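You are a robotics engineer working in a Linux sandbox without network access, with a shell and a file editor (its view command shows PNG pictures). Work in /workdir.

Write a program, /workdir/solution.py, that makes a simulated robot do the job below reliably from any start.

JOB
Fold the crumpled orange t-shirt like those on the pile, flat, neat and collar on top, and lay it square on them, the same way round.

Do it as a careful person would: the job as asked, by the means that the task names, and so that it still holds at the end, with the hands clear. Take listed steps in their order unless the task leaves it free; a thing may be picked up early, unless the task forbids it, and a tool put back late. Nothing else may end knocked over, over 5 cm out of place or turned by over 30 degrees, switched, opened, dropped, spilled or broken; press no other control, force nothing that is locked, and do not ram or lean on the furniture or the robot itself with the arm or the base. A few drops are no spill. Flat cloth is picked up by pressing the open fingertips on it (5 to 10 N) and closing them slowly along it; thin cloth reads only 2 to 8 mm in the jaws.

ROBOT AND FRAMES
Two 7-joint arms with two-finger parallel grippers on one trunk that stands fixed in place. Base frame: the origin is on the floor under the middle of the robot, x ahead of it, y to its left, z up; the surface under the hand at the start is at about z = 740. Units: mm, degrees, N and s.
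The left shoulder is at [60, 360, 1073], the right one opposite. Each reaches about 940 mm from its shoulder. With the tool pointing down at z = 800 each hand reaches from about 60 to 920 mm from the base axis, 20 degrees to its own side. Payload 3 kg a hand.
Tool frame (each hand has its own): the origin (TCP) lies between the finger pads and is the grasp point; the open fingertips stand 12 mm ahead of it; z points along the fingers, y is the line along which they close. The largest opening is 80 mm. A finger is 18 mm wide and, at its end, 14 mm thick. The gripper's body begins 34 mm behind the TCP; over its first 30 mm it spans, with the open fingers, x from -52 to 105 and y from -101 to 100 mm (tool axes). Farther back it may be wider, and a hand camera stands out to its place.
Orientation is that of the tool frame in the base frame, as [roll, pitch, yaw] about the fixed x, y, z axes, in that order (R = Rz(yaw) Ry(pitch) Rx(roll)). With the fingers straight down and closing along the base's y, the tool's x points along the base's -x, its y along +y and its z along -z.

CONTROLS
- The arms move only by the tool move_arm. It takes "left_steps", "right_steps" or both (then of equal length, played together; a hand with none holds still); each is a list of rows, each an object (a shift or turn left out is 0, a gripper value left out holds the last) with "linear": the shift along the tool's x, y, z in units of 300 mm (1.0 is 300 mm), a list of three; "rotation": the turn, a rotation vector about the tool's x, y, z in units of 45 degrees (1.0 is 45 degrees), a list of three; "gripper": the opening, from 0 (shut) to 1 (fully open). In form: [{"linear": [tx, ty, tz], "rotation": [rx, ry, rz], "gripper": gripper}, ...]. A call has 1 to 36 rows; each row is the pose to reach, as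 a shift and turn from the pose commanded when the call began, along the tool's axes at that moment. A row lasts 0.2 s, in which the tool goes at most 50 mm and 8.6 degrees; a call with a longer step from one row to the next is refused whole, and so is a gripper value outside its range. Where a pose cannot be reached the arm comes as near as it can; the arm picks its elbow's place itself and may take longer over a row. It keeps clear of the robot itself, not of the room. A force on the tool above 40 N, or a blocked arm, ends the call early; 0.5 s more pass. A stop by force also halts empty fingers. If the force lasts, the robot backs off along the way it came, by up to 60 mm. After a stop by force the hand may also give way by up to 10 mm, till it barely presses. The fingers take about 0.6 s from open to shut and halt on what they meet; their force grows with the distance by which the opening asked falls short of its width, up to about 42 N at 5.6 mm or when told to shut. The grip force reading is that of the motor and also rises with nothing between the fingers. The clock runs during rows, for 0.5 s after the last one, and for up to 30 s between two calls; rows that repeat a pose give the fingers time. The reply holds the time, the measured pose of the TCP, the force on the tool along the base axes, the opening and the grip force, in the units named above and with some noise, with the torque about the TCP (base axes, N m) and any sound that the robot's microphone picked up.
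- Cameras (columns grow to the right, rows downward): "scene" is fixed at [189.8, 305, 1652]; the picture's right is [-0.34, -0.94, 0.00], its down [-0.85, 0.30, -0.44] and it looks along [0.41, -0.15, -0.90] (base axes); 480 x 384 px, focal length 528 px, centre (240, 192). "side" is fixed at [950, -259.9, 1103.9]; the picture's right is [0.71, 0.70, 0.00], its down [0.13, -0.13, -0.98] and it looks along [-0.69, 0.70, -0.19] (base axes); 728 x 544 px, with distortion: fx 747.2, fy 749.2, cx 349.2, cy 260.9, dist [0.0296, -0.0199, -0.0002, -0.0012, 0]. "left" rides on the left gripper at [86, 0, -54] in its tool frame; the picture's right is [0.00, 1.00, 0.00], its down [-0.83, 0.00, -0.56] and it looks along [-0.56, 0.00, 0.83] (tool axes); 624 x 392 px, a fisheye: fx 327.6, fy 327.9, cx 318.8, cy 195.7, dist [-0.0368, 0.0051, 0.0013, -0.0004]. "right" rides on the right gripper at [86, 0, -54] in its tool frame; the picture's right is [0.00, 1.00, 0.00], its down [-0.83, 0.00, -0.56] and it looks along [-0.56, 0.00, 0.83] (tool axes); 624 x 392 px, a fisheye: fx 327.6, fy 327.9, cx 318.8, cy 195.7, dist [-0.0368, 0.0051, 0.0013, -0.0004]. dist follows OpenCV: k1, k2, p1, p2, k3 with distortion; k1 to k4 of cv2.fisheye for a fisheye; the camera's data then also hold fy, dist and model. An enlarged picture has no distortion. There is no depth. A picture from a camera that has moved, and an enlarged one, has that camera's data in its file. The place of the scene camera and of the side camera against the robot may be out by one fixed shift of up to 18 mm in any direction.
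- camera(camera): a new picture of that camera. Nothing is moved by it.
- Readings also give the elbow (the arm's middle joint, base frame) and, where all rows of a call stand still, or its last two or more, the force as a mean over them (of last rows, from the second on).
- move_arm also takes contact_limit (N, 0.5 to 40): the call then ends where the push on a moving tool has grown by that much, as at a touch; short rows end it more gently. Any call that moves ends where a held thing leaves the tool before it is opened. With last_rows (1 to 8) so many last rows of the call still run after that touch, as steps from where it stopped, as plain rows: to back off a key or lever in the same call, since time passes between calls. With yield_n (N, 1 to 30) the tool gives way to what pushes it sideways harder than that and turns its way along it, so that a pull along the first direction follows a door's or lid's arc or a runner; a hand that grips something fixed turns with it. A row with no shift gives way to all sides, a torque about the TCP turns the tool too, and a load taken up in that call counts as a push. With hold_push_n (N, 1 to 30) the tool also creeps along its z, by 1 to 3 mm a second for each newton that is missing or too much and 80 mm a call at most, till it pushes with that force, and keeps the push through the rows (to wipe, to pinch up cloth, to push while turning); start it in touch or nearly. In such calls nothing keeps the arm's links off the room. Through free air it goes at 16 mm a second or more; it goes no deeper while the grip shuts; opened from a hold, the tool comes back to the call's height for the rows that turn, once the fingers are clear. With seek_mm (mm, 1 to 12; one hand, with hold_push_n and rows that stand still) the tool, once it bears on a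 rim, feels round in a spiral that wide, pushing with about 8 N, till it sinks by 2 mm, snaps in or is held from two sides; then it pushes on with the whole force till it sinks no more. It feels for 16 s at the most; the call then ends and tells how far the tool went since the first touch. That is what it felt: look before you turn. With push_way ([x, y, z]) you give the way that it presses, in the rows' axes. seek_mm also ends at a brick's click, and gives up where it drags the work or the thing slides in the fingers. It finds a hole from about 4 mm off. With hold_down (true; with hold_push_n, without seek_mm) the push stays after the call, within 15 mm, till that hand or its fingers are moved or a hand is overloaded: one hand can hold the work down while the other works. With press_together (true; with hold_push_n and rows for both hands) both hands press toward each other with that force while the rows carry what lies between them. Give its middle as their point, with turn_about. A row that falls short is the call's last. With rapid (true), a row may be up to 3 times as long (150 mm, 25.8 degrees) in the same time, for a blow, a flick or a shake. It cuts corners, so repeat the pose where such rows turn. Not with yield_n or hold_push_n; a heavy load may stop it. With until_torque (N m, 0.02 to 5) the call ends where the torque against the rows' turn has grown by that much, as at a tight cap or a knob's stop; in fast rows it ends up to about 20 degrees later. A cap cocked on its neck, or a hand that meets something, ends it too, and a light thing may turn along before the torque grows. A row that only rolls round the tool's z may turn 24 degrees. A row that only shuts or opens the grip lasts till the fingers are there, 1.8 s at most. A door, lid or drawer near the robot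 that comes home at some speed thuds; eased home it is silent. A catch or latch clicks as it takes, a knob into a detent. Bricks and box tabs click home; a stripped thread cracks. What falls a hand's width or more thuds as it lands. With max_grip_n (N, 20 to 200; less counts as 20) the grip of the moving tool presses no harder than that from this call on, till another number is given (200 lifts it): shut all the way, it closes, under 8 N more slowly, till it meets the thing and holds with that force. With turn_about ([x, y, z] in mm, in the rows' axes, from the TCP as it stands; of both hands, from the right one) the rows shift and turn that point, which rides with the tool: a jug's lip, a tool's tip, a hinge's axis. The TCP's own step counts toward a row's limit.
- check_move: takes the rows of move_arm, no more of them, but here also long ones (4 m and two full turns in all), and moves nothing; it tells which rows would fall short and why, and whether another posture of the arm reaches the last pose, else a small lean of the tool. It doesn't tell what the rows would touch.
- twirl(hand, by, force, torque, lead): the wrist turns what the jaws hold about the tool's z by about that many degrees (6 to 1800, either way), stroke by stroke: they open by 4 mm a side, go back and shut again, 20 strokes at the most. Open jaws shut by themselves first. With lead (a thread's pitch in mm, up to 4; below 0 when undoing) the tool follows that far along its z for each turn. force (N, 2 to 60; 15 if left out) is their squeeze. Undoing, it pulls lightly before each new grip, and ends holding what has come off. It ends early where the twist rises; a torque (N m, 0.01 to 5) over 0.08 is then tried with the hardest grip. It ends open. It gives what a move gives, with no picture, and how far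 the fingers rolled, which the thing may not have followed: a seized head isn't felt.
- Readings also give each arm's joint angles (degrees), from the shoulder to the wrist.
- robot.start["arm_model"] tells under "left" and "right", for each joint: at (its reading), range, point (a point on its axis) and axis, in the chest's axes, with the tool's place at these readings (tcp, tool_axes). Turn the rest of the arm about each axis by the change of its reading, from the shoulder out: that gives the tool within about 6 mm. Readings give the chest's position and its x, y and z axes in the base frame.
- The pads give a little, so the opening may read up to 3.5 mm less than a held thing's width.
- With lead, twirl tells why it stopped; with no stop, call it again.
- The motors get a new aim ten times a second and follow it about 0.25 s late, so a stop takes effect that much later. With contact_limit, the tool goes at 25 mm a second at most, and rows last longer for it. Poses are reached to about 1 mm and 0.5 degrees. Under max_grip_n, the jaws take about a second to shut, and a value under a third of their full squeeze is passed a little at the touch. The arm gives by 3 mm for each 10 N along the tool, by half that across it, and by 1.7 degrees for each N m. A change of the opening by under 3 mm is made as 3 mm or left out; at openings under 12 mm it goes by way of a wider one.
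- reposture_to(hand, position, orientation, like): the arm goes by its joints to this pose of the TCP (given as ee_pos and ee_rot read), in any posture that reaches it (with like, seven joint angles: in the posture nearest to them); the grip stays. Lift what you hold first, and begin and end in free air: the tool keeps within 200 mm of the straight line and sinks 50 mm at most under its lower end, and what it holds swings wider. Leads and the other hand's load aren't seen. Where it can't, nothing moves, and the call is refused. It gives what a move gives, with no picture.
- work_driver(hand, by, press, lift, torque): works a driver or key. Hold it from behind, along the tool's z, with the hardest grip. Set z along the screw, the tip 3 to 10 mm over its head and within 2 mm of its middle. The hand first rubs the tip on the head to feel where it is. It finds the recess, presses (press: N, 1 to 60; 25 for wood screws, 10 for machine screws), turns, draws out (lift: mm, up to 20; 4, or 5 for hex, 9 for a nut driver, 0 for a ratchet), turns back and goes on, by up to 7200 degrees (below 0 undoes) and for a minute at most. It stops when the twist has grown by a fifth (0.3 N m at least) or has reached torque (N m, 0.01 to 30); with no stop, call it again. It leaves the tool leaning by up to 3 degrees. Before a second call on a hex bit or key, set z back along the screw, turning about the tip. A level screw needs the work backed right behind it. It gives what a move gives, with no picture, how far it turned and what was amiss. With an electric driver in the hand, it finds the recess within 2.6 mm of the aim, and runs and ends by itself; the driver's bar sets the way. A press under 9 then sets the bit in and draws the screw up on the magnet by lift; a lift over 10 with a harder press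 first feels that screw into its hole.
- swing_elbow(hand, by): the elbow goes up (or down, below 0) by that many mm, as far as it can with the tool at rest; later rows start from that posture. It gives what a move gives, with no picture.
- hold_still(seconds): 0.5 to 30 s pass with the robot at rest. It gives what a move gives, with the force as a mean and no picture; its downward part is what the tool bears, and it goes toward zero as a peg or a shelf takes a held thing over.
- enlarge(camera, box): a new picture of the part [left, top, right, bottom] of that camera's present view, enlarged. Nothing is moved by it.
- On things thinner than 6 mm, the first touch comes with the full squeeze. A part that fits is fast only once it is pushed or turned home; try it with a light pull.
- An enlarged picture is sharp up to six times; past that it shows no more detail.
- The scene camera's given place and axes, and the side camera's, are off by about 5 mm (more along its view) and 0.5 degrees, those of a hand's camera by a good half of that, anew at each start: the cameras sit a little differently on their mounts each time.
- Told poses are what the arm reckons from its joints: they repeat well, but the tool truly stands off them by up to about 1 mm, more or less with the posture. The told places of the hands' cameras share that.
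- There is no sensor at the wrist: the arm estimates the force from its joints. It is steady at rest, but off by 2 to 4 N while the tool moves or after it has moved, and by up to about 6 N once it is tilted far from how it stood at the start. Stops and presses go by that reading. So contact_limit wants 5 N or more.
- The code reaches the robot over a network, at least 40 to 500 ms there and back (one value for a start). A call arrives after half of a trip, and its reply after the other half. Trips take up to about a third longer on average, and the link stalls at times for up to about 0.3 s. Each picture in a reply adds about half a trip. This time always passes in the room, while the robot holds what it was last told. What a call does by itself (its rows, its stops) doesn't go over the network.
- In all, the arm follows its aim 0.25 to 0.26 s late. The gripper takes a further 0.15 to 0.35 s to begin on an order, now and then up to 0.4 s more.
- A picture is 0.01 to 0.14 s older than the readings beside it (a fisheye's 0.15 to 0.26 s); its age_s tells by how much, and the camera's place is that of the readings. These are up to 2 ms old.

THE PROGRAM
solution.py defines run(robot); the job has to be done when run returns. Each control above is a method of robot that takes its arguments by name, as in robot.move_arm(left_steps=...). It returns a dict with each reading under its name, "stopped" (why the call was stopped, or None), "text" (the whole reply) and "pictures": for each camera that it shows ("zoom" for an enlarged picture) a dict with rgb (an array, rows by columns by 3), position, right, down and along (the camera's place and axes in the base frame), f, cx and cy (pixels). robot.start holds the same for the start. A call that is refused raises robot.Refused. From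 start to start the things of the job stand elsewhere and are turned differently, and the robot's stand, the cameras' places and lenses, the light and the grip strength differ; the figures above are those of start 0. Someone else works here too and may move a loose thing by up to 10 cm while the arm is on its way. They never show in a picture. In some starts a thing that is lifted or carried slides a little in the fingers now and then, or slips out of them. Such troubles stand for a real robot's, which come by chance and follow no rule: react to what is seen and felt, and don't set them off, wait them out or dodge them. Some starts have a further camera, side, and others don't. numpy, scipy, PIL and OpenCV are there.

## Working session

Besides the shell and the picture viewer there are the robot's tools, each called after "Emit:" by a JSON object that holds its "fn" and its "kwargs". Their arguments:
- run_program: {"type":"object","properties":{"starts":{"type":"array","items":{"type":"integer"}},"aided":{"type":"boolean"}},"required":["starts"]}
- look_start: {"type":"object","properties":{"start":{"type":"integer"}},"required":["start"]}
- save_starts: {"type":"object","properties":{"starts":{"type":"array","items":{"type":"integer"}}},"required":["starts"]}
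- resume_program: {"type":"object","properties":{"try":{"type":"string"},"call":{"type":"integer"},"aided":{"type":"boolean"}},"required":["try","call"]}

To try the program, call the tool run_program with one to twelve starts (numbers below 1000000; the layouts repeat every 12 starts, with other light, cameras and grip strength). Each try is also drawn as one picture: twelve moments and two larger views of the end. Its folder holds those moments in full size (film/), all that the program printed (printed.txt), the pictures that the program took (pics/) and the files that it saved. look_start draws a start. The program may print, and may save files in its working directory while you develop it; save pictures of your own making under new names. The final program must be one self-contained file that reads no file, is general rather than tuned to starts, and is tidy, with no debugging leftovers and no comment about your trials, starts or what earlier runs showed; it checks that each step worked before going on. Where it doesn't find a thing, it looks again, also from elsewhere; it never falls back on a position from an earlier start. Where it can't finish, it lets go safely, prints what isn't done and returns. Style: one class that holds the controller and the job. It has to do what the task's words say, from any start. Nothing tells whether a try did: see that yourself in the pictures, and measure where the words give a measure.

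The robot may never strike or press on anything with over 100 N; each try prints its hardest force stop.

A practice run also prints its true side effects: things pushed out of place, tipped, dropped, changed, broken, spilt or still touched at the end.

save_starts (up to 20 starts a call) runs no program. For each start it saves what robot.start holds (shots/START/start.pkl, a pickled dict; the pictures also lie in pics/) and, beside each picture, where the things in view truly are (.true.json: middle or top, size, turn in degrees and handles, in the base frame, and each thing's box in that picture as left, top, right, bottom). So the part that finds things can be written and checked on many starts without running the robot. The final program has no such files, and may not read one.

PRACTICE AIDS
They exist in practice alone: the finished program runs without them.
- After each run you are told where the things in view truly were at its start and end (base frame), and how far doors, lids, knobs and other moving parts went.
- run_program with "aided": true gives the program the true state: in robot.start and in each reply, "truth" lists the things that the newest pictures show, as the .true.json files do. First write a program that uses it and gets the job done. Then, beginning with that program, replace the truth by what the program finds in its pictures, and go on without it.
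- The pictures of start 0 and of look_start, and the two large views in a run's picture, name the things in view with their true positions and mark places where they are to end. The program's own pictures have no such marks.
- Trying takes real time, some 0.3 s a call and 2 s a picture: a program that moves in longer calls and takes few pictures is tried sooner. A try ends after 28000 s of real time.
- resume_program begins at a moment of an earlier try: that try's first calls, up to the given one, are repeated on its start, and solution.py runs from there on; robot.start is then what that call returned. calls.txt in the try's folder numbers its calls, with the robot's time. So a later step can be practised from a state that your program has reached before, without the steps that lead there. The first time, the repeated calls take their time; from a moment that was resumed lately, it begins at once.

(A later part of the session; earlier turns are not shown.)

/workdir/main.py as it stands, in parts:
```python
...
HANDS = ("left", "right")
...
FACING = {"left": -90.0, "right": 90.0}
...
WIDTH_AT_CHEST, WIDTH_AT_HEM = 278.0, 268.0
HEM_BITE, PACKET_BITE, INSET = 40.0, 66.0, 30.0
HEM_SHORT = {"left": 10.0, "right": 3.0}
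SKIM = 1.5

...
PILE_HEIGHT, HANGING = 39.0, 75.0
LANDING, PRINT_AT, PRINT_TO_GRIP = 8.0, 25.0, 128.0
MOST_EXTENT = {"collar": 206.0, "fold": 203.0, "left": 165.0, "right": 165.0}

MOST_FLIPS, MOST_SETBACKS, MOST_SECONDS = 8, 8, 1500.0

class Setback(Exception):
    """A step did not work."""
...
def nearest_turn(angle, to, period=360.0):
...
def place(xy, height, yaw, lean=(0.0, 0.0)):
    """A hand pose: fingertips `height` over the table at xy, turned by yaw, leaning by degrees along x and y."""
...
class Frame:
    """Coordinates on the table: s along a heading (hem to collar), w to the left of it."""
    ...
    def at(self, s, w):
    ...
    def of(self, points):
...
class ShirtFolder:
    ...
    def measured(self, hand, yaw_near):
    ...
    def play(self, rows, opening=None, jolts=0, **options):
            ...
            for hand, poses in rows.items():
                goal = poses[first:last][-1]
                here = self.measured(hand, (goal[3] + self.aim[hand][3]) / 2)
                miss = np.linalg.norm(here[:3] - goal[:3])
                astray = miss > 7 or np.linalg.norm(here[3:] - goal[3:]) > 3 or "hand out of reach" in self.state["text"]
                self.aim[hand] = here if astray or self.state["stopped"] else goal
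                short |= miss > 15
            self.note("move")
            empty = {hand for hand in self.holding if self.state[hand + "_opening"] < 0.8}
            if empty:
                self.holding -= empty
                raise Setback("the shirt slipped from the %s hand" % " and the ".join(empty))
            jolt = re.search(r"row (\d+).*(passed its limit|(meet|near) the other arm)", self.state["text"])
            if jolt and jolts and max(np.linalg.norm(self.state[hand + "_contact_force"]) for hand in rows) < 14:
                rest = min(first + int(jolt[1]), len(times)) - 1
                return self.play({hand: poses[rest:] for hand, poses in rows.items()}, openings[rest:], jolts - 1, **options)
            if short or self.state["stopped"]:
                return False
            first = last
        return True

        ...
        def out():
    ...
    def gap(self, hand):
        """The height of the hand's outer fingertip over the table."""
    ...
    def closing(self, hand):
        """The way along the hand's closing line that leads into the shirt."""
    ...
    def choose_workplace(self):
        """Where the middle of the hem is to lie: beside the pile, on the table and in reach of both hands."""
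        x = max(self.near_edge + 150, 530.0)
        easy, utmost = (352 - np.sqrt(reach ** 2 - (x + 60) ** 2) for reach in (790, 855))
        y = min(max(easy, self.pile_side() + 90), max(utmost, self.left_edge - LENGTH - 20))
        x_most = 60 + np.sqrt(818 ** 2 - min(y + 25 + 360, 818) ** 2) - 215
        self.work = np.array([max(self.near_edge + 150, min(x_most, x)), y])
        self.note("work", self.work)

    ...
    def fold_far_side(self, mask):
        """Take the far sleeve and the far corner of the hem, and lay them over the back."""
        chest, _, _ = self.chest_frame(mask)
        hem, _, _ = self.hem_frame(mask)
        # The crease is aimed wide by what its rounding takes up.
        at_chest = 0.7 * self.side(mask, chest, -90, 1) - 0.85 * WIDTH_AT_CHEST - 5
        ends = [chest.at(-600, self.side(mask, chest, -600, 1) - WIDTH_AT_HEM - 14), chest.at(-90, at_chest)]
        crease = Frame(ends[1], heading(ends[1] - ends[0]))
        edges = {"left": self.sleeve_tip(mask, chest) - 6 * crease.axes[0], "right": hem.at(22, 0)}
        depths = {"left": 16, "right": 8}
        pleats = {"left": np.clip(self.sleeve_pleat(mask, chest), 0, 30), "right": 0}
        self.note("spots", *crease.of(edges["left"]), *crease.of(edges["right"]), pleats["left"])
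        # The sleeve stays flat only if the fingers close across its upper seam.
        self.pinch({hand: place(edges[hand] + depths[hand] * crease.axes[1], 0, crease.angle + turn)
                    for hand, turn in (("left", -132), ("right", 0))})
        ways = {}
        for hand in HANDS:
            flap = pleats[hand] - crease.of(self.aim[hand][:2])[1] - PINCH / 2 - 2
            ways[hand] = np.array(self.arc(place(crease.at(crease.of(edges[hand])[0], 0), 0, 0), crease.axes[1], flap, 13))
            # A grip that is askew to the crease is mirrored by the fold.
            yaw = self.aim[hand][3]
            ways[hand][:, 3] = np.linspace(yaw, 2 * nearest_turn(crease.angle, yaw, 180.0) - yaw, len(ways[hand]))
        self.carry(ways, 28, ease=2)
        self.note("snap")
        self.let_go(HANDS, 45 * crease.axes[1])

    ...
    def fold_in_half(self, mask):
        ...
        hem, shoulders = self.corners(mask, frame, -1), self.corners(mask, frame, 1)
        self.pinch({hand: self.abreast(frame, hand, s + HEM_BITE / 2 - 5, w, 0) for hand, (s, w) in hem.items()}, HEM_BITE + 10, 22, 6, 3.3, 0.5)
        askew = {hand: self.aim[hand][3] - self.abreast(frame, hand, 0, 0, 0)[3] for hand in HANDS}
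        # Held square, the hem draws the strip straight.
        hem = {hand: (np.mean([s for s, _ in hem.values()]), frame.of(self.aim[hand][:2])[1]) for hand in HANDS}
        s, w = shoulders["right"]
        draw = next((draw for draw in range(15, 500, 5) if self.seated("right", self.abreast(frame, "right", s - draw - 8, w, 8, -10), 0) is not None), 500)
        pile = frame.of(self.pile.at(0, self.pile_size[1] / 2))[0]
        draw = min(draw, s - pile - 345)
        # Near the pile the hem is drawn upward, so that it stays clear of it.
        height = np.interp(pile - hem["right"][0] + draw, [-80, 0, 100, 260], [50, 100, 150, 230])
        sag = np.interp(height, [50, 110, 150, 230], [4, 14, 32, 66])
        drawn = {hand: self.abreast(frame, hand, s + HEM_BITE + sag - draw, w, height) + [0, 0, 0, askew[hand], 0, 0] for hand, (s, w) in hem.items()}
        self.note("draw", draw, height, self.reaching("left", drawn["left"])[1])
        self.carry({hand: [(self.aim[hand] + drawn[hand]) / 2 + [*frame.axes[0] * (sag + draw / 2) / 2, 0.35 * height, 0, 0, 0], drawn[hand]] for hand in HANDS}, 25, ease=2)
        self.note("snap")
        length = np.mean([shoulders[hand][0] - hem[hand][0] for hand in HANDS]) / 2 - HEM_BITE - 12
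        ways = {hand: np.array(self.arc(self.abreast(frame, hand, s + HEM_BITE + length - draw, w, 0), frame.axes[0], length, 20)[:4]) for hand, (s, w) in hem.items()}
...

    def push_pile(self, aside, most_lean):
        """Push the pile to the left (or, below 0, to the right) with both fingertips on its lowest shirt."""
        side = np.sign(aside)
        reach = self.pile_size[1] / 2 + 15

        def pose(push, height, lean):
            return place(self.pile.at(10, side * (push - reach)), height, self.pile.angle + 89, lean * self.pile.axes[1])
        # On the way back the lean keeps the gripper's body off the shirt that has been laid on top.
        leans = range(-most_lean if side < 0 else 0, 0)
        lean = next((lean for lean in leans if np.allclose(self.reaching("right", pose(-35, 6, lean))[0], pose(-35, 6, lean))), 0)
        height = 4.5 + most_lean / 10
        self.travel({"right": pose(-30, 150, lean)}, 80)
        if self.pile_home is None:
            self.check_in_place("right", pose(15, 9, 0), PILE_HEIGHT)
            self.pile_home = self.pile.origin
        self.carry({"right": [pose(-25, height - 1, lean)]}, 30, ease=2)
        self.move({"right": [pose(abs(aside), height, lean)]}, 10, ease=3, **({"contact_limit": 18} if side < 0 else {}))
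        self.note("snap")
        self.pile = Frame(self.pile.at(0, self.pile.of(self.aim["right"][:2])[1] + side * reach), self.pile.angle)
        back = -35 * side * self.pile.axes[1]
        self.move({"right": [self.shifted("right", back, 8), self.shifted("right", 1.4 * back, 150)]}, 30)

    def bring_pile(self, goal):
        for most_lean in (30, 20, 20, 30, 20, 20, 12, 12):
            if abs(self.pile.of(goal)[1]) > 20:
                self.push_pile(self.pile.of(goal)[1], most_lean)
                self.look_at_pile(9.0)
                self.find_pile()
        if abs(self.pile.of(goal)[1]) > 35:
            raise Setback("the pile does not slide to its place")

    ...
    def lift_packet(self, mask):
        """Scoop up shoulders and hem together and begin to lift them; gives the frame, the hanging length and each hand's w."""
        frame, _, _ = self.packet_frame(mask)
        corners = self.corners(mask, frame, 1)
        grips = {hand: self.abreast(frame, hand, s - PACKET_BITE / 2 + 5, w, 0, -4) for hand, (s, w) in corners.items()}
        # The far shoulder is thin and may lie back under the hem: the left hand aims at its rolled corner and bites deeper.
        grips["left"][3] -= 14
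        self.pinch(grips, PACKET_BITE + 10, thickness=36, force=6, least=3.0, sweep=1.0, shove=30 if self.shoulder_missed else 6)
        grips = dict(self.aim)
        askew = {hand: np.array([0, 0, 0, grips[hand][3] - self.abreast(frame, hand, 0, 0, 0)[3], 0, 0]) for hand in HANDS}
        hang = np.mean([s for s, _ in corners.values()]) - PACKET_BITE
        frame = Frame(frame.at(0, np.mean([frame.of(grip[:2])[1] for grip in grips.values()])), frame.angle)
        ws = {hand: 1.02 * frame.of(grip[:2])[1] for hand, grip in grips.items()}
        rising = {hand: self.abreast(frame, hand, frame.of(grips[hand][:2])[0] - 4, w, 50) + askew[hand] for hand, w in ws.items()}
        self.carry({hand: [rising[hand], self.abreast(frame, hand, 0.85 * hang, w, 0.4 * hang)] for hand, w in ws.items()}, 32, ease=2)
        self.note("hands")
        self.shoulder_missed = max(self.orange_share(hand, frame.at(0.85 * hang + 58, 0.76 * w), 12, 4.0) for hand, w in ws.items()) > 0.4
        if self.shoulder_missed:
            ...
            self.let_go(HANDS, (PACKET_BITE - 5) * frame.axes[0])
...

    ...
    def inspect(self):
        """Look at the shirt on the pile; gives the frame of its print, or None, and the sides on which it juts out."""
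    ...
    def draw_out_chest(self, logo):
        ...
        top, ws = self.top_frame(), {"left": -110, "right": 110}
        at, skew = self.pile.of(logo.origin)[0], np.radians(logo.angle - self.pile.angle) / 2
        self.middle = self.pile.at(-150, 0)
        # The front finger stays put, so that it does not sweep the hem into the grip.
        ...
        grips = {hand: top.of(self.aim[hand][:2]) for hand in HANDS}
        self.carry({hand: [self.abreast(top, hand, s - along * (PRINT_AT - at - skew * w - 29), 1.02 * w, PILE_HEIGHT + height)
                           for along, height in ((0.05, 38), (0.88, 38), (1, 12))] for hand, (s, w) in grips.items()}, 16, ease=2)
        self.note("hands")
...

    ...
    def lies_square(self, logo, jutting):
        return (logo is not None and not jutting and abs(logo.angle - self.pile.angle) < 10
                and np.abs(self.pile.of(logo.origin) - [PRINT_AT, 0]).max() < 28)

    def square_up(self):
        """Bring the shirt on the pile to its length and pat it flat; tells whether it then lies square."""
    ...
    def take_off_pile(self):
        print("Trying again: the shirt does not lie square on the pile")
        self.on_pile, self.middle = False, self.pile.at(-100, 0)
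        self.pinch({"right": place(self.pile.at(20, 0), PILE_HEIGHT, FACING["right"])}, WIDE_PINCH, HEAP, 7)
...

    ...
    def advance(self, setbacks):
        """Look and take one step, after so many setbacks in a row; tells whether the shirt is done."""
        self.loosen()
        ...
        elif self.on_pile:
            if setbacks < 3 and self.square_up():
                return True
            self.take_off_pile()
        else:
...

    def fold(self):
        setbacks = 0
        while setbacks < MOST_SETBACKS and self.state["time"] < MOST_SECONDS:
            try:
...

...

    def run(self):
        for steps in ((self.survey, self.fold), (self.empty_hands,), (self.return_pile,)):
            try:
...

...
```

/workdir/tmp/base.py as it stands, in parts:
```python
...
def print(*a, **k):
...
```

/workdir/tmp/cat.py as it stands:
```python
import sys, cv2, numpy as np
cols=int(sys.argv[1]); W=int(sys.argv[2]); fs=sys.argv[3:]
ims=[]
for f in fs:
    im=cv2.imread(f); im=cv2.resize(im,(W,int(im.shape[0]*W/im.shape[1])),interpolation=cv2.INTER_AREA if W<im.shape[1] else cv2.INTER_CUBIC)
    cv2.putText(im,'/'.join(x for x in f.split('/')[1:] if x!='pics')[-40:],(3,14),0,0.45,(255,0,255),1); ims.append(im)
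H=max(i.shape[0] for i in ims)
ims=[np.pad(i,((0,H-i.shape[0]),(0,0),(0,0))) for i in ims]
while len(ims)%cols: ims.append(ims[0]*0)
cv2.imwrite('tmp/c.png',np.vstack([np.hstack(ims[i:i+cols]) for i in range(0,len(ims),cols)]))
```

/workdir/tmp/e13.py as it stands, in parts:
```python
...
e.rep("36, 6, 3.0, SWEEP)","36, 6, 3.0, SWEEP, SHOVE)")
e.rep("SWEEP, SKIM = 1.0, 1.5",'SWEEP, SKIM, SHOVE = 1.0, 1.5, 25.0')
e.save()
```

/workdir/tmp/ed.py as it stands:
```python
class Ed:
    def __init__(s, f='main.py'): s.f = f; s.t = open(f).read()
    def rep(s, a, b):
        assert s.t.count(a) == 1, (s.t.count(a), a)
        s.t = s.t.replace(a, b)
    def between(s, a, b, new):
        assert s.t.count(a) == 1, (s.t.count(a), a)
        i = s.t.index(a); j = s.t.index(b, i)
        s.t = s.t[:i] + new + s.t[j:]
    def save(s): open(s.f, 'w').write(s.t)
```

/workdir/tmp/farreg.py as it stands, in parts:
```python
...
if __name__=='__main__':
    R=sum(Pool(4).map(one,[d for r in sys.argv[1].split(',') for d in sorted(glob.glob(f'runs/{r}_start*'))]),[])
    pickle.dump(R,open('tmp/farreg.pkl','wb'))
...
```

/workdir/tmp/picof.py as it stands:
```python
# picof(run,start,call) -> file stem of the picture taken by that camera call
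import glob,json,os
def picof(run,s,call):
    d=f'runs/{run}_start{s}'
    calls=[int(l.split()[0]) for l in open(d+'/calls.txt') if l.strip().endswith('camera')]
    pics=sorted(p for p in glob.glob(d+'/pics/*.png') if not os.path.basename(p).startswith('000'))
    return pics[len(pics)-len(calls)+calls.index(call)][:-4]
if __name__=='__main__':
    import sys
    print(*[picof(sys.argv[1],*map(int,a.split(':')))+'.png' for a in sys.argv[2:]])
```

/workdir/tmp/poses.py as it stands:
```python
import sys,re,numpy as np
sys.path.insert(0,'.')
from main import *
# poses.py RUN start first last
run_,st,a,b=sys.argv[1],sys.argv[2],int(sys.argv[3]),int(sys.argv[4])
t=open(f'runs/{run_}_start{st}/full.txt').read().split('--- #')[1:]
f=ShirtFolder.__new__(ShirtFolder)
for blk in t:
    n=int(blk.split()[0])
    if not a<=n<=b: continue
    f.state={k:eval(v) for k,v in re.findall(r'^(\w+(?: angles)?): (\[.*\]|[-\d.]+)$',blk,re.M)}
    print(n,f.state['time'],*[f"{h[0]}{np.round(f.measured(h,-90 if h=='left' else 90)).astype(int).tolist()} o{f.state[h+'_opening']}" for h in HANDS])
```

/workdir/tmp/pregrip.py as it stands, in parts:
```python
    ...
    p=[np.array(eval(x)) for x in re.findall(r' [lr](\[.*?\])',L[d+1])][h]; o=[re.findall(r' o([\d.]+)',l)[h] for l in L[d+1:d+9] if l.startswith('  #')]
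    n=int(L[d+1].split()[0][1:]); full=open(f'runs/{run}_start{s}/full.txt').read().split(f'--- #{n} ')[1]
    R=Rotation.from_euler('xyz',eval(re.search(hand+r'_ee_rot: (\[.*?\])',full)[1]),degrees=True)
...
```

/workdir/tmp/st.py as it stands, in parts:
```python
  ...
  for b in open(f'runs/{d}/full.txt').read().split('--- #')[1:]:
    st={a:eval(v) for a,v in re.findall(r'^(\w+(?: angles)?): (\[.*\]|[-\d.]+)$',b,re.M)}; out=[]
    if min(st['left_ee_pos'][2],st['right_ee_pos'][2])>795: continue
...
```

```bash
cd /workdir; for s in 60 70 67 69 63 66; do n=$(grep -A1 "^recheck" runs/043_start$s/log.txt | grep -o "#[0-9]*" | tr -d '#'); echo "s$s $(grep -h '^hanging' runs/043_start$s/log.txt | tail -1)  $(grep -h '^corners' runs/043_start$s/log.txt | tail -1) $(grep -h '^bite' runs/043_start$s/log.txt | tail -2 | tr '\n' ' ')"; python tmp/poses.py 043 $s $n $((n+4)); done
```

```text
s60 hanging {'left': 144.0, 'right': 145.0} {'left': 255.5, 'right': 255.5}  corners [ 318. -111.] [325. 111.] bite left 0.0 -10.0 bite right -4.0 -3.0 
130 287.5 l[234, 8, 1091, -89, -25, 0] o7.6 r[240, -217, 1093, 91, -25, 0] o7.6
131 291.9 l[484, 13, 810, -75, 0, 0] o8.0 r[488, -210, 810, 92, 0, 0] o7.6
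133 294.9 l[485, 14, 810, -75, -1, 0] o39.9 r[489, -210, 810, 91, 0, 0] o39.5
134 296.5 l[485, 13, 810, -75, -1, 0] o39.9 r[489, -210, 809, 91, 0, 0] o39.5
s70 hanging {'left': 142.0, 'right': 146.0} {'left': 260.0824237189877, 'right': 253.91757628101232}  corners [ 324. -110.] [322. 116.] bite left -9.0 -7.0 bite right -2.0 1.0 
132 295.8 l[225, 6, 1096, -88, -25, 0] o4.8 r[230, -221, 1091, 92, -25, -1] o9.2
133 300.6 l[480, 12, 809, -75, 0, 0] o4.8 r[477, -213, 810, 92, -1, 0] o9.5
135 308.0 l[480, 13, 810, -75, 0, 1] o39.6 r[477, -212, 811, 92, -1, 0] o40.3
136 309.5 l[480, 13, 810, -75, 0, 1] o39.6 r[477, -212, 812, 92, 0, 0] o40.3
s67 hanging {'left': 144.0, 'right': 139.0} {'left': 260.5, 'right': 260.5}  corners [ 327. -110.] [326. 109.] bite left -8.0 -10.0 bite right 0.0 -7.0 
147 300.4 l[220, -194, 1097, -87, -25, 0] o6.5 r[230, -409, 1097, 93, -25, -1] o8.3
148 304.9 l[475, -182, 810, -74, 0, 0] o6.5 r[485, -395, 811, 93, 0, 0] o8.6
150 311.2 l[475, -182, 809, -73, 0, 0] o40.3 r[485, -395, 810, 93, 0, 0] o39.6
151 313.5 l[567, -177, 889, -73, 0, 0] o40.3 r[577, -391, 889, 93, 0, 0] o39.6
s69 hanging {'left': 138.0, 'right': 135.0} {'left': 259.5, 'right': 259.5}  corners [ 328. -109.] [323. 110.] bite left -7.0 -7.0 bite right -3.0 8.0 
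162 385.4 l[222, -185, 1090, -88, -25, 0] o8.4 r[229, -408, 1097, 92, -25, -1] o8.3
163 389.9 l[475, -176, 808, -74, 0, 0] o8.7 r[482, -400, 810, 92, 0, 0] o8.4
165 397.8 l[475, -176, 809, -75, -1, 0] o39.5 r[482, -399, 811, 92, -1, 0] o40.5
166 400.4 l[568, -172, 885, -74, 0, 1] o39.6 r[574, -397, 889, 92, 0, 0] o40.5
s63 hanging {'left': 129.0, 'right': 134.0} {'left': 264.5298010138202, 'right': 257.4701989861798}  corners [ 327. -119.] [327. 112.] bite left -6.0 -6.0 bite right -1.0 -3.0 
178 365.7 l[373, -93, 1100, -87, -25, 0] o8.6 r[385, -323, 1094, 93, -25, -2] o8.2
179 370.0 l[633, -79, 812, -72, 0, 0] o8.9 r[635, -308, 810, 93, 0, -1] o8.4
181 372.7 l[633, -80, 814, -72, 0, 0] o39.6 r[635, -308, 811, 93, -1, -1] o40.3
182 374.1 l[632, -80, 814, -72, 0, 0] o39.6 r[635, -307, 811, 93, 0, 0] o40.3
s66 hanging {'left': 142.0, 'right': 139.0} {'left': 250.75720822373557, 'right': 266.2427917762644}  corners [ 323. -109.] [326. 110.] bite left -10.0 -7.0 bite right -4.0 5.0 
185 339.4 l[380, -52, 1082, -89, -25, 0] o8.8 r[382, -274, 1103, 91, -25, 0] o7.8
186 343.6 l[627, -49, 807, -76, 0, 0] o9.6 r[643, -269, 811, 91, -1, 0] o8.2
188 350.9 l[626, -50, 809, -76, 0, 0] o40.2 r[643, -270, 810, 91, 0, 0] o40.2
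189 352.0 l[626, -50, 809, -76, 0, 0] o40.2 r[643, -270, 809, 91, 0, 0] o40.2
```

```bash
cd /workdir; for s in 60 61 62 63 64 65 66 67 68 69 70 71; do echo -n "s$s: "; awk '/STEP lay_on_pile/{n++} n==1' runs/043_start$s/log.txt | awk '/^bite left/{m++} m>=1' | awk '/^map/{exit} {print}' | grep -E "^  #|^share" | sed -E 's/.* l\[.* o([0-9.]+) j.* r\[.* o([0-9.]+) j.*/\1,\2/; s/share (.)[a-z]* ([0-9]+).*/[\1\2]/' | tail -n +7 | tr '\n' ' '; echo; done; python tmp/cat.py 2 1000 runs/043_start60/hands08_[12].png runs/043_start67/hands08_[12].png runs/043_start70/hands08_[12].png runs/043_start61/hands08_[12].png
```

```text
s60: 55.1,55.1 34.2,33.4 9.1,8.7 9.1,8.7 8.4,8.4 [l0] [r0] 7.6,7.6 7.6,7.6 7.6,7.6 7.6,7.6 8.0,7.6 39.9,39.5 39.9,39.5 39.9,39.5 39.9,39.5 80.2,79.4 80.2,79.4 
s61: 53.6,54.3 32.4,33.1 9.4,8.1 9.4,8.1 9.2,7.8 [l0] [r0] 9.2,7.8 8.7,7.6 8.7,7.6 8.7,7.6 8.5,7.6 8.7,7.8 39.6,39.8 39.6,39.8 39.6,39.8 39.6,39.8 39.6,39.8 79.6,79.8 79.6,79.8 
s62: 53.6,54.7 32.7,33.1 10.3,8.7 10.3,8.7 8.7,7.6 [l0] [r0] 8.7,7.6 8.0,7.2 8.0,7.2 8.0,7.2 8.0,7.2 7.6,7.2 8.0,7.6 39.9,39.5 39.9,39.5 39.9,39.5 39.9,39.5 39.9,39.5 80.2,79.4 80.2,79.4 
s63: 53.5,54.5 32.6,33.1 9.1,9.4 9.1,9.4 8.9,8.9 [l0] [r0] 8.6,8.4 8.6,8.4 8.6,8.4 8.6,8.4 8.6,8.2 8.9,8.4 39.6,40.3 39.6,40.3 39.6,40.3 39.6,40.3 79.7,79.9 
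s64: 54.3,54.3 34.7,34.2 9.2,9.5 9.2,9.5 8.7,9.0 [l0] [r0] 8.4,8.7 8.4,8.7 8.4,8.7 8.4,8.7 8.4,8.7 8.4,9.0 40.3,39.8 40.3,39.8 40.3,39.8 40.3,39.8 80.1,79.8 
s65: 53.0,53.3 34.1,33.1 10.6,8.2 10.6,8.4 9.6,7.7 [l0] [r0] 9.1,7.7 9.1,7.7 9.1,7.7 9.1,7.7 8.9,7.7 8.9,7.7 39.8,39.6 39.8,39.6 39.8,39.8 39.8,39.8 39.8,39.8 79.7,79.7 
s66: 53.6,53.0 33.9,32.8 10.7,8.7 10.7,8.7 9.0,7.9 [l0] [r0] 8.8,7.9 8.8,7.9 8.8,7.9 8.8,7.9 8.8,7.9 8.8,7.8 9.6,8.2 40.2,40.2 40.2,40.2 40.3,40.2 40.3,40.2 80.0,80.0 
s67: 54.4,53.3 32.4,33.5 6.8,10.4 6.8,10.4 6.5,9.0 [l0] [r0] 6.5,8.6 6.5,8.6 6.5,8.6 6.5,8.3 6.5,8.6 40.3,39.6 40.3,39.6 40.3,39.6 79.9,79.6 79.9,79.6 
s68: 52.6,53.1 32.6,33.1 12.1,9.0 12.1,9.0 10.6,8.1 [l0] [r0] 10.3,7.9 10.3,7.9 10.3,7.9 10.1,7.9 10.6,8.3 39.6,40.1 39.6,40.1 39.6,40.1 39.6,40.1 39.6,79.9 39.6,79.9 39.6,79.9 39.6,79.9 39.6,79.9 39.6,79.9 49.3,79.9 79.6,79.9 79.6,79.9 79.6,79.9 79.6,79.9 79.6,79.9 
s69: 53.5,54.2 33.0,34.3 9.7,9.2 9.7,9.2 9.1,8.5 [l0] [r0] 8.7,8.4 8.7,8.4 8.7,8.4 8.4,8.3 8.7,8.4 39.5,40.5 39.6,40.5 39.6,40.5 79.7,79.9 79.7,79.9 
s70: 53.0,53.7 32.6,33.4 5.1,10.3 5.1,10.3 4.8,9.9 [l0] [r0] 4.8,9.9 4.8,9.2 4.8,9.2 4.8,9.2 4.8,9.2 4.8,9.2 4.8,9.5 39.6,40.3 39.6,40.3 39.8,40.3 39.8,40.3 79.9,80.1 79.9,80.1 
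s71: 54.0,53.7 33.5,34.3 11.9,8.9 11.9,8.9 11.3,8.6 [l0] [r0] 11.3,8.6 10.3,8.4 10.3,8.4 10.3,8.4 10.3,8.4 9.7,8.4 10.0,8.4 40.0,40.5 40.0,40.5 40.2,39.7 40.0,39.7 40.0,39.7 79.9,79.7 79.9,79.7 
```

View /workdir/tmp/c.png

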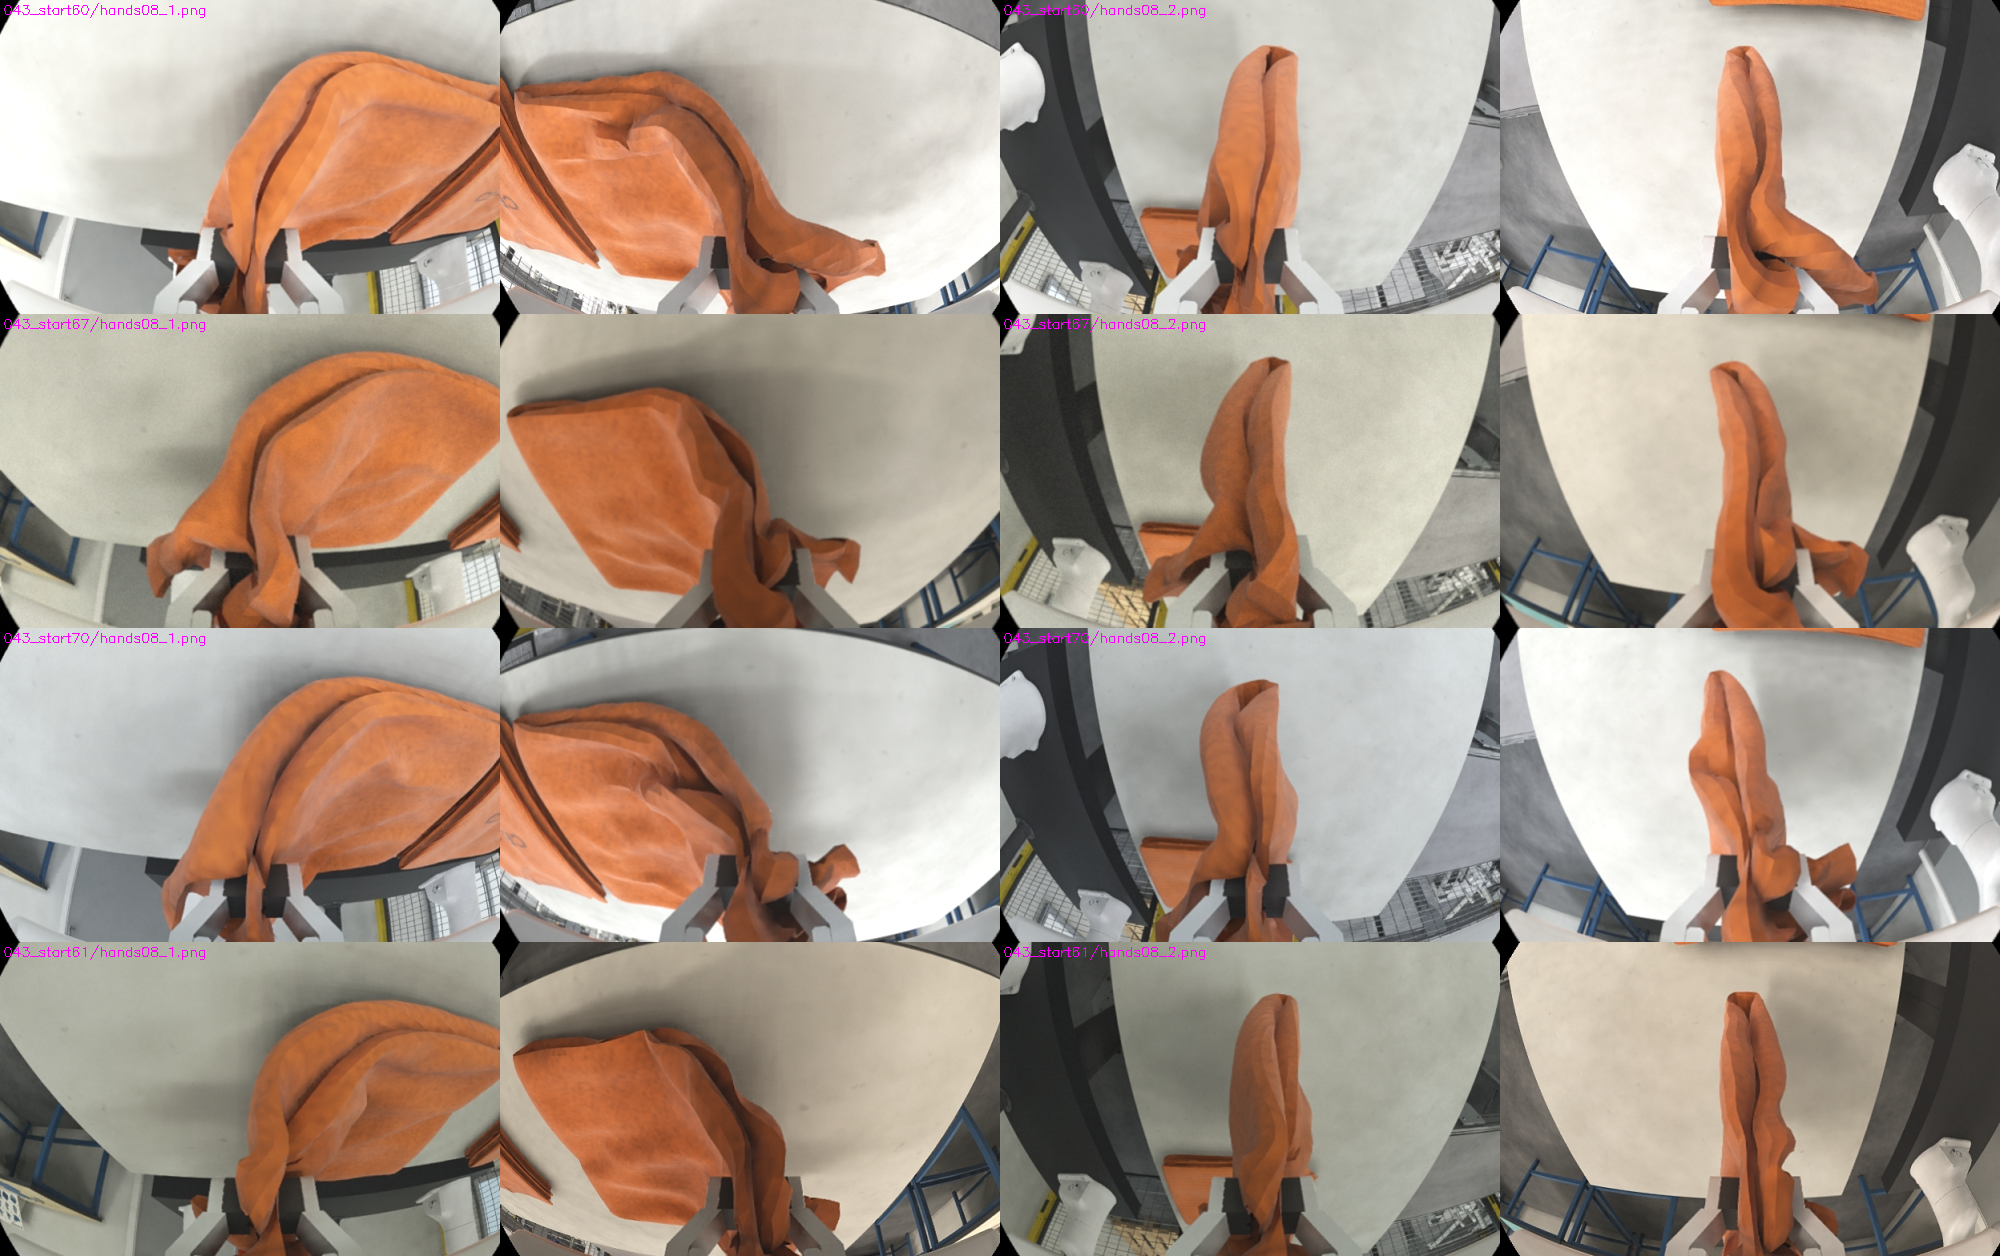

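```bash
cd /workdir; cat > tmp/scoop.py <<'E'
import sys,re,glob,numpy as np
sys.path.insert(0,'.')
from main import *
f=ShirtFolder.__new__(ShirtFolder)
for r in sys.argv[1].split(','):
  for d in sorted(glob.glob(f'runs/{r}_start*')):
    full={int(b.split()[0]):b for b in open(d+'/full.txt').read().split('--- #')[1:]}
    for blk in open(d+'/log.txt').read().split('STEP '):
        if not blk.startswith('lay_on') or 'dip' not in blk: continue
        a=int(re.findall(r'#(\d+)',blk.split('dip')[0])[-1]); out={h:[] for h in HANDS}
        for c in range(a,a+4):
            f.state={k:eval(v) for k,v in re.findall(r'^(\w+(?: angles)?): (\[.*\]|[-\d.]+)$',full[c],re.M)}
            f.aim={h:f.measured(h,-180 if h=='left' else 0) for h in HANDS}; f.middle=np.array([500,-300.])
            for h in HANDS:
                tips=Rotation.from_euler("xyz", f.state[h+"_ee_rot"], degrees=True).apply([[x,y*(f.state[h+"_opening"]/2),12] for x in (-9,9) for y in (-1,1)])
                toe=f.state[h+'_ee_pos'][2]+tips[tips[:,:2]@f.closing(h)<0,2]-740
                out[h].append('%.1f/%.1f F%d'%(f.gap(h),toe.min(),f.state[h+'_contact_force'][2]))
        print(d[5:].replace('_start',' s'),*[f"{h[0]} lean%3d: "%(f.aim[h][4])+'  '.join(out[h])+' o%.1f |'%f.state[h+'_opening'] for h in HANDS])
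E
python tmp/scoop.py 042,043; python tmp/pregrip.py left 043:60,61,62,67,69,70; cp tmp/c.png tmp/c1.png; python tmp/pregrip.py right 043:60,61,62,67,69,70;  python -c "
import cv2,numpy as np
a,b=cv2.imread('tmp/c1.png'),cv2.imread('tmp/c.png'); print(a.shape,b.shape); cv2.imwrite('tmp/c.png',np.vstack([a,b]))"
```

```text
042 s48 l lean-12: 0.5/2.1 F3  1.5/3.2 F4  2.1/4.2 F7  3.4/6.7 F7 o10.9 | r lean 14: 1.0/1.9 F4  2.6/3.5 F6  2.3/3.7 F8  3.7/6.6 F10 o8.7 |
042 s49 l lean -5: 0.5/1.9 F2  2.7/4.0 F3  2.4/4.4 F5  3.1/6.4 F9 o10.7 | r lean 14: 1.6/2.6 F6  2.5/3.6 F6  2.0/3.6 F8  2.2/5.3 F8 o9.4 |
042 s50 l lean -4: 0.9/2.1 F5  2.5/3.6 F5  2.6/4.2 F9  2.0/5.4 F10 o10.1 | r lean 14: 0.3/1.6 F2  2.5/3.7 F2  2.2/3.9 F4  3.4/6.7 F5 o8.3 |
042 s51 l lean -2: 1.6/2.6 F6  2.0/3.2 F6  2.5/4.0 F8  2.4/5.5 F10 o8.8 | r lean 14: 0.9/2.0 F3  2.4/3.5 F3  2.3/3.8 F3  2.5/5.5 F4 o11.2 |
042 s52 l lean -2: 0.8/1.9 F8  2.1/3.3 F8  2.6/4.2 F8  2.3/5.6 F13 o9.9 | r lean 15: 0.8/2.0 F1  2.0/3.2 F3  2.1/3.7 F5  2.4/5.5 F4 o9.5 |
042 s53 l lean -2: 0.8/2.4 F3  1.8/3.5 F4  2.9/4.9 F5  3.3/6.6 F9 o10.2 | r lean 15: 0.5/1.4 F5  2.6/3.4 F6  2.2/3.5 F6  4.0/6.6 F10 o10.7 |
042 s54 l lean -1: 0.6/2.4 F5  1.9/3.8 F5  3.0/5.4 F6  5.4/8.7 F14 o10.4 | r lean 15: 0.9/1.8 F4  2.6/3.4 F4  1.7/3.0 F4  2.4/4.9 F5 o7.8 |
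042 s55 l lean -3: 1.5/2.6 F6  2.4/3.7 F9  2.1/3.9 F10  2.0/5.2 F11 o11.6 | r lean 16: 0.3/1.5 F4  2.9/3.9 F5  2.6/4.2 F4  2.5/5.9 F7 o10.4 |
042 s56 l lean -2: 1.0/2.1 F8  2.5/3.6 F7  2.1/3.8 F8  1.8/5.0 F12 o9.6 | r lean 14: 1.6/2.4 F0  1.8/2.8 F1  2.0/3.1 F0  2.9/5.2 F3 o7.0 |
042 s57 l lean -2: 0.8/2.1 F6  2.6/3.9 F5  2.1/4.0 F7  3.8/7.2 F11 o10.8 | r lean 15: 0.6/1.6 F4  2.7/3.5 F5  2.0/3.4 F4  2.2/4.8 F6 o10.0 |
042 s58 l lean-15: 1.8/3.4 F0  1.9/3.8 F2  2.1/4.5 F2  3.1/6.4 F6 o8.2 | r lean 14: 2.1/2.9 F2  2.6/3.5 F4  2.2/3.6 F4  2.3/5.0 F3 o8.5 |
042 s59 l lean -1: 1.0/1.8 F5  1.8/2.7 F4  1.2/2.4 F3  2.5/4.5 F2 o8.2 | r lean 14: 0.8/1.6 F1  1.6/2.4 F2  2.5/3.4 F4  3.1/5.2 F6 o8.6 |
043 s60 l lean-13: 1.5/3.1 F2  1.6/3.5 F1  2.4/4.7 F2  4.5/7.9 F8 o9.1 | r lean 16: 2.9/3.8 F5  2.0/3.1 F4  2.3/3.9 F6  2.8/5.9 F7 o8.7 |
043 s61 l lean -5: 1.0/2.5 F3  2.0/3.5 F3  2.4/4.3 F6  3.6/6.9 F10 o9.4 | r lean 14: 1.4/2.5 F5  2.5/3.6 F6  2.0/3.6 F8  2.7/5.6 F8 o8.1 |
043 s62 l lean -1: 0.8/2.2 F3  2.2/3.6 F4  2.5/4.4 F7  3.5/6.8 F10 o10.3 | r lean 15: 0.9/1.9 F4  2.3/3.3 F5  2.1/3.5 F5  2.4/5.1 F6 o8.7 |
043 s63 l lean -1: 1.0/2.6 F6  2.7/4.4 F5  2.7/5.1 F6  5.0/8.3 F16 o9.1 | r lean 15: 0.8/1.8 F6  2.7/3.6 F6  1.8/3.2 F8  2.9/5.4 F8 o9.4 |
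043 s64 l lean  0: 1.0/2.4 F2  2.1/3.6 F3  2.3/4.2 F5  3.3/6.6 F9 o9.2 | r lean 16: 1.2/2.3 F4  2.1/3.3 F5  2.2/3.8 F5  2.0/5.0 F8 o9.5 |
043 s65 l lean -1: 1.0/2.7 F2  2.7/4.5 F2  2.2/4.7 F5  6.1/9.4 F14 o10.6 | r lean 15: 2.4/3.2 F1  2.7/3.7 F3  2.0/3.6 F5  2.8/5.7 F6 o8.2 |
043 s66 l lean -2: 0.6/2.0 F6  2.8/4.2 F7  2.4/4.4 F9  4.7/8.2 F17 o10.7 | r lean 15: 2.3/2.9 F3  3.0/3.8 F2  1.4/2.8 F4  3.6/5.8 F5 o8.7 |
043 s67 l lean -8: 0.7/2.1 F2  1.9/3.3 F2  2.6/4.4 F5  2.4/5.7 F8 o6.8 | r lean 15: 0.4/1.5 F6  2.5/3.5 F6  2.6/4.0 F5  2.3/5.2 F7 o10.4 |
043 s68 l lean -2: 0.5/1.7 F6  2.6/3.8 F5  2.9/4.6 F6  1.8/5.2 F10 o12.1 | r lean 14: 2.9/3.6 F3  2.7/3.7 F4  2.0/3.5 F5  2.9/5.7 F7 o9.0 |
043 s69 l lean -3: 1.1/2.4 F4  2.2/3.6 F5  2.3/4.3 F6  3.0/6.2 F9 o9.7 | r lean 15: 1.2/2.2 F4  2.5/3.5 F6  2.2/3.8 F6  2.6/5.6 F7 o9.2 |
(300, 1800, 3) (300, 1800, 3)Traceback (most recent call last):
  File "/workdir/tmp/scoop.py", line 17, in <module>
    out[h].append('%.1f/%.1f F%d'%(f.gap(h),toe.min(),f.state[h+'_contact_force'][2]))
                                            ~~~~~~~^^
    return umr_minimum(a, axis, None, out, keepdims, initial, where)
ValueError: zero-size array to reduction operation minimum which has no identity
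```

View /workdir/tmp/c.png

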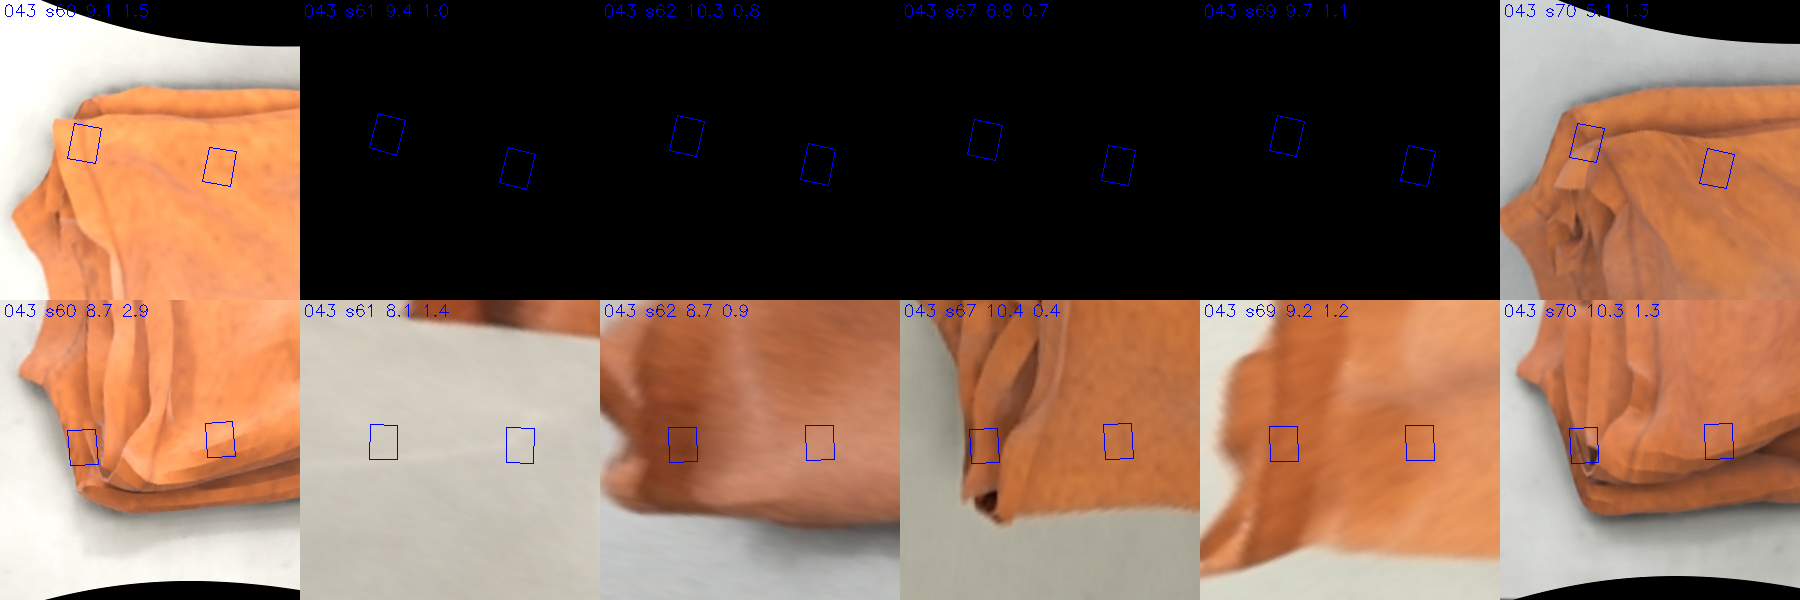

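```bash
cd /workdir; for d in runs/043_start*; do awk '/STEP fold_in_half/{n=1} /STEP lay_on/{n=0} n&&/^dip/{printf "%s ", $3}' $d/log.txt; echo; done; cat > tmp/e17.py <<'E'
import sys; sys.path.insert(0,'tmp')
from ed import Ed
e=Ed()
e.rep('SKIM = 1.5','SKIM = 1.0')
e.rep('HEM_BITE, PACKET_BITE, INSET = 40.0, 66.0, 30.0','HEM_BITE, PACKET_BITE, INSET = 40.0, 68.0, 30.0')
e.rep('shove=30 if self.shoulder_missed else 6','shove=30 if self.shoulder_missed else 9')
e.rep('LANDING, PRINT_AT, PRINT_TO_GRIP = 8.0, 25.0','LANDING, PRINT_AT, PRINT_TO_GRIP = 5.0, 25.0')
e.rep('''            # A grip that is askew to the crease is mirrored by the fold.
            yaw = self.aim[hand][3]
            ways[hand][:, 3] = np.linspace(yaw, 2 * nearest_turn(crease.angle, yaw, 180.0) - yaw, len(ways[hand]))
''','''            # A grip that is askew to the crease is mirrored by the fold, short of winding the cloth round the fingers.
            yaw = self.aim[hand][3]
            turn = np.clip(2 * (nearest_turn(crease.angle, FACING[hand], 180.0) - yaw), -110, 110)
            ways[hand][:, 3] = np.linspace(yaw, yaw + turn, len(ways[hand]))
''')
e.rep('for reach in (790, 855))','for reach in (790, 858))')
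e.rep('''        draw = min(draw, s - pile - 345)
''','''        draw = min(max(draw, frame.at(s, w)[1] - self.left_edge + 25), s - pile - 345)
''')
# pile pushes aim at the goal
e.rep('''    def push_pile(self, aside, most_lean):
        """Push the pile to the left (or, below 0, to the right) with both fingertips on its lowest shirt."""
        side = np.sign(aside)
        reach = self.pile_size[1] / 2 + 15

        def pose(push, height, lean):
            return place(self.pile.at(10, side * (push - reach)), height,''','''    def push_pile(self, goal, most_lean):
        """Push the pile sideways toward the goal, with both fingertips on its lowest shirt."""
        ahead, aside = self.pile.of(goal)
        side, slant = np.sign(aside), np.clip(ahead / abs(aside), -0.12, 0.12)
        reach = self.pile_size[1] / 2 + 15

        def pose(push, height, lean):
            return place(self.pile.at(10 + slant * push, side * (push - reach)), height,''')
e.rep('self.push_pile(self.pile.of(goal)[1], most_lean)','self.push_pile(goal, most_lean)')
# tug also centres
e.rep('''        at, skew = self.pile.of(logo.origin)[0], np.radians(logo.angle - self.pile.angle) / 2
''','''        (at, aside), skew = self.pile.of(logo.origin), np.radians(logo.angle - self.pile.angle) / 2
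        centring = np.clip(0.4 * (aside + 3), -10, 10)
''')
e.rep('''s - along * (PRINT_AT - at - skew * w - 29), 1.02 * w, PILE_HEIGHT + height)''','''s - along * (PRINT_AT - at - skew * w - 29), 1.02 * w + along * centring, PILE_HEIGHT + height)''')
e.rep('''                and np.abs(self.pile.of(logo.origin) - [PRINT_AT, 0]).max() < 28)''','''                and np.all(np.abs(self.pile.of(logo.origin) - [PRINT_AT, 0]) < [30, 36]))''')
e.rep('''        print("Trying again: the shirt does not lie square on the pile")
''','''        print("Trying again: the shirt does not lie square on the pile")
''')
e.rep('''        """Look and take one step, after so many setbacks in a row; tells whether the shirt is done."""''','''        """Look and take one step, after so many setbacks in a row; tells whether the shirt is to stay as it lies."""''')
e.rep('''            if setbacks < 3 and self.square_up():
                return True
''','''            if (setbacks < 3 and self.square_up()) or self.state["time"] > MOST_SECONDS - REFOLD_SECONDS:
                return True
''')
e.rep('''        while setbacks < MOST_SETBACKS and self.state["time"] < MOST_SECONDS:''','''        while setbacks < MOST_SETBACKS and (self.on_pile or self.state["time"] < MOST_SECONDS):''')
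e.rep('MOST_FLIPS, MOST_SETBACKS, MOST_SECONDS = 8, 8, 1500.0','MOST_FLIPS, MOST_SETBACKS, MOST_SECONDS, REFOLD_SECONDS = 8, 8, 1500.0, 450.0')
e.rep('''    def run(self):
        for steps in ((self.survey, self.fold), (self.empty_hands,), (self.return_pile,)):''','''    def last_look(self):
        if self.on_pile and not self.lies_square(*self.inspect()):
            raise Setback("the shirt does not lie square on the pile")

    def run(self):
        for steps in ((self.survey, self.fold), (self.empty_hands,), (self.return_pile, self.last_look)):''')
e.save()
E
python tmp/e17.py; python - <<'E'
import sys; sys.path.insert(0,'/workdir')
from main import *
# sign of centring: a print to the right (aside<0) must be drawn to the pile's left
p=Frame((500,0),0); top=Frame(p.at(0,-3),180); aside=-28; c=np.clip(0.4*(aside+3),-10,10); print(c, p.of(top.at(0,c)))
for hand,yaw in (('left',-42),('left',-10),('left',3),('right',90),('right',60)): print(hand,yaw,np.clip(2*(nearest_turn(91,FACING[hand],180.)-yaw),-110,110))
E
python tmp/sides.py 043 60,61,62,63,65,66,67,69,70,71 | tail -1
```

```text
1.2 1.4 1.9 1.3 1.6 1.7 
1.3 0.4 1.9 1.7 1.7 1.6 
1.5 1.0 1.5 1.9 1.7 1.2 
1.7 0.4 1.8 1.8 1.4 1.8 
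1.3 1.0 1.6 1.8 1.9 1.4 
0.7 1.2 1.8 1.9 1.7 1.3 
0.6 0.4 2.2 1.8 1.8 1.5 
1.2 0.9 1.9 2.0 1.8 1.5 
0.9 0.8 2.0 1.6 1.6 1.6 
2.0 1.3 2.0 1.4 1.7 2.0 
1.2 0.8 1.4 2.0 2.2 1.4 
0.8 1.4 1.1 1.6 2.5 1.6 
-10.0 [0. 7.]
left -42 -94.0
left -10 -110.0
left 3 -110.0
right 90 2.0
right 60 62.0
```

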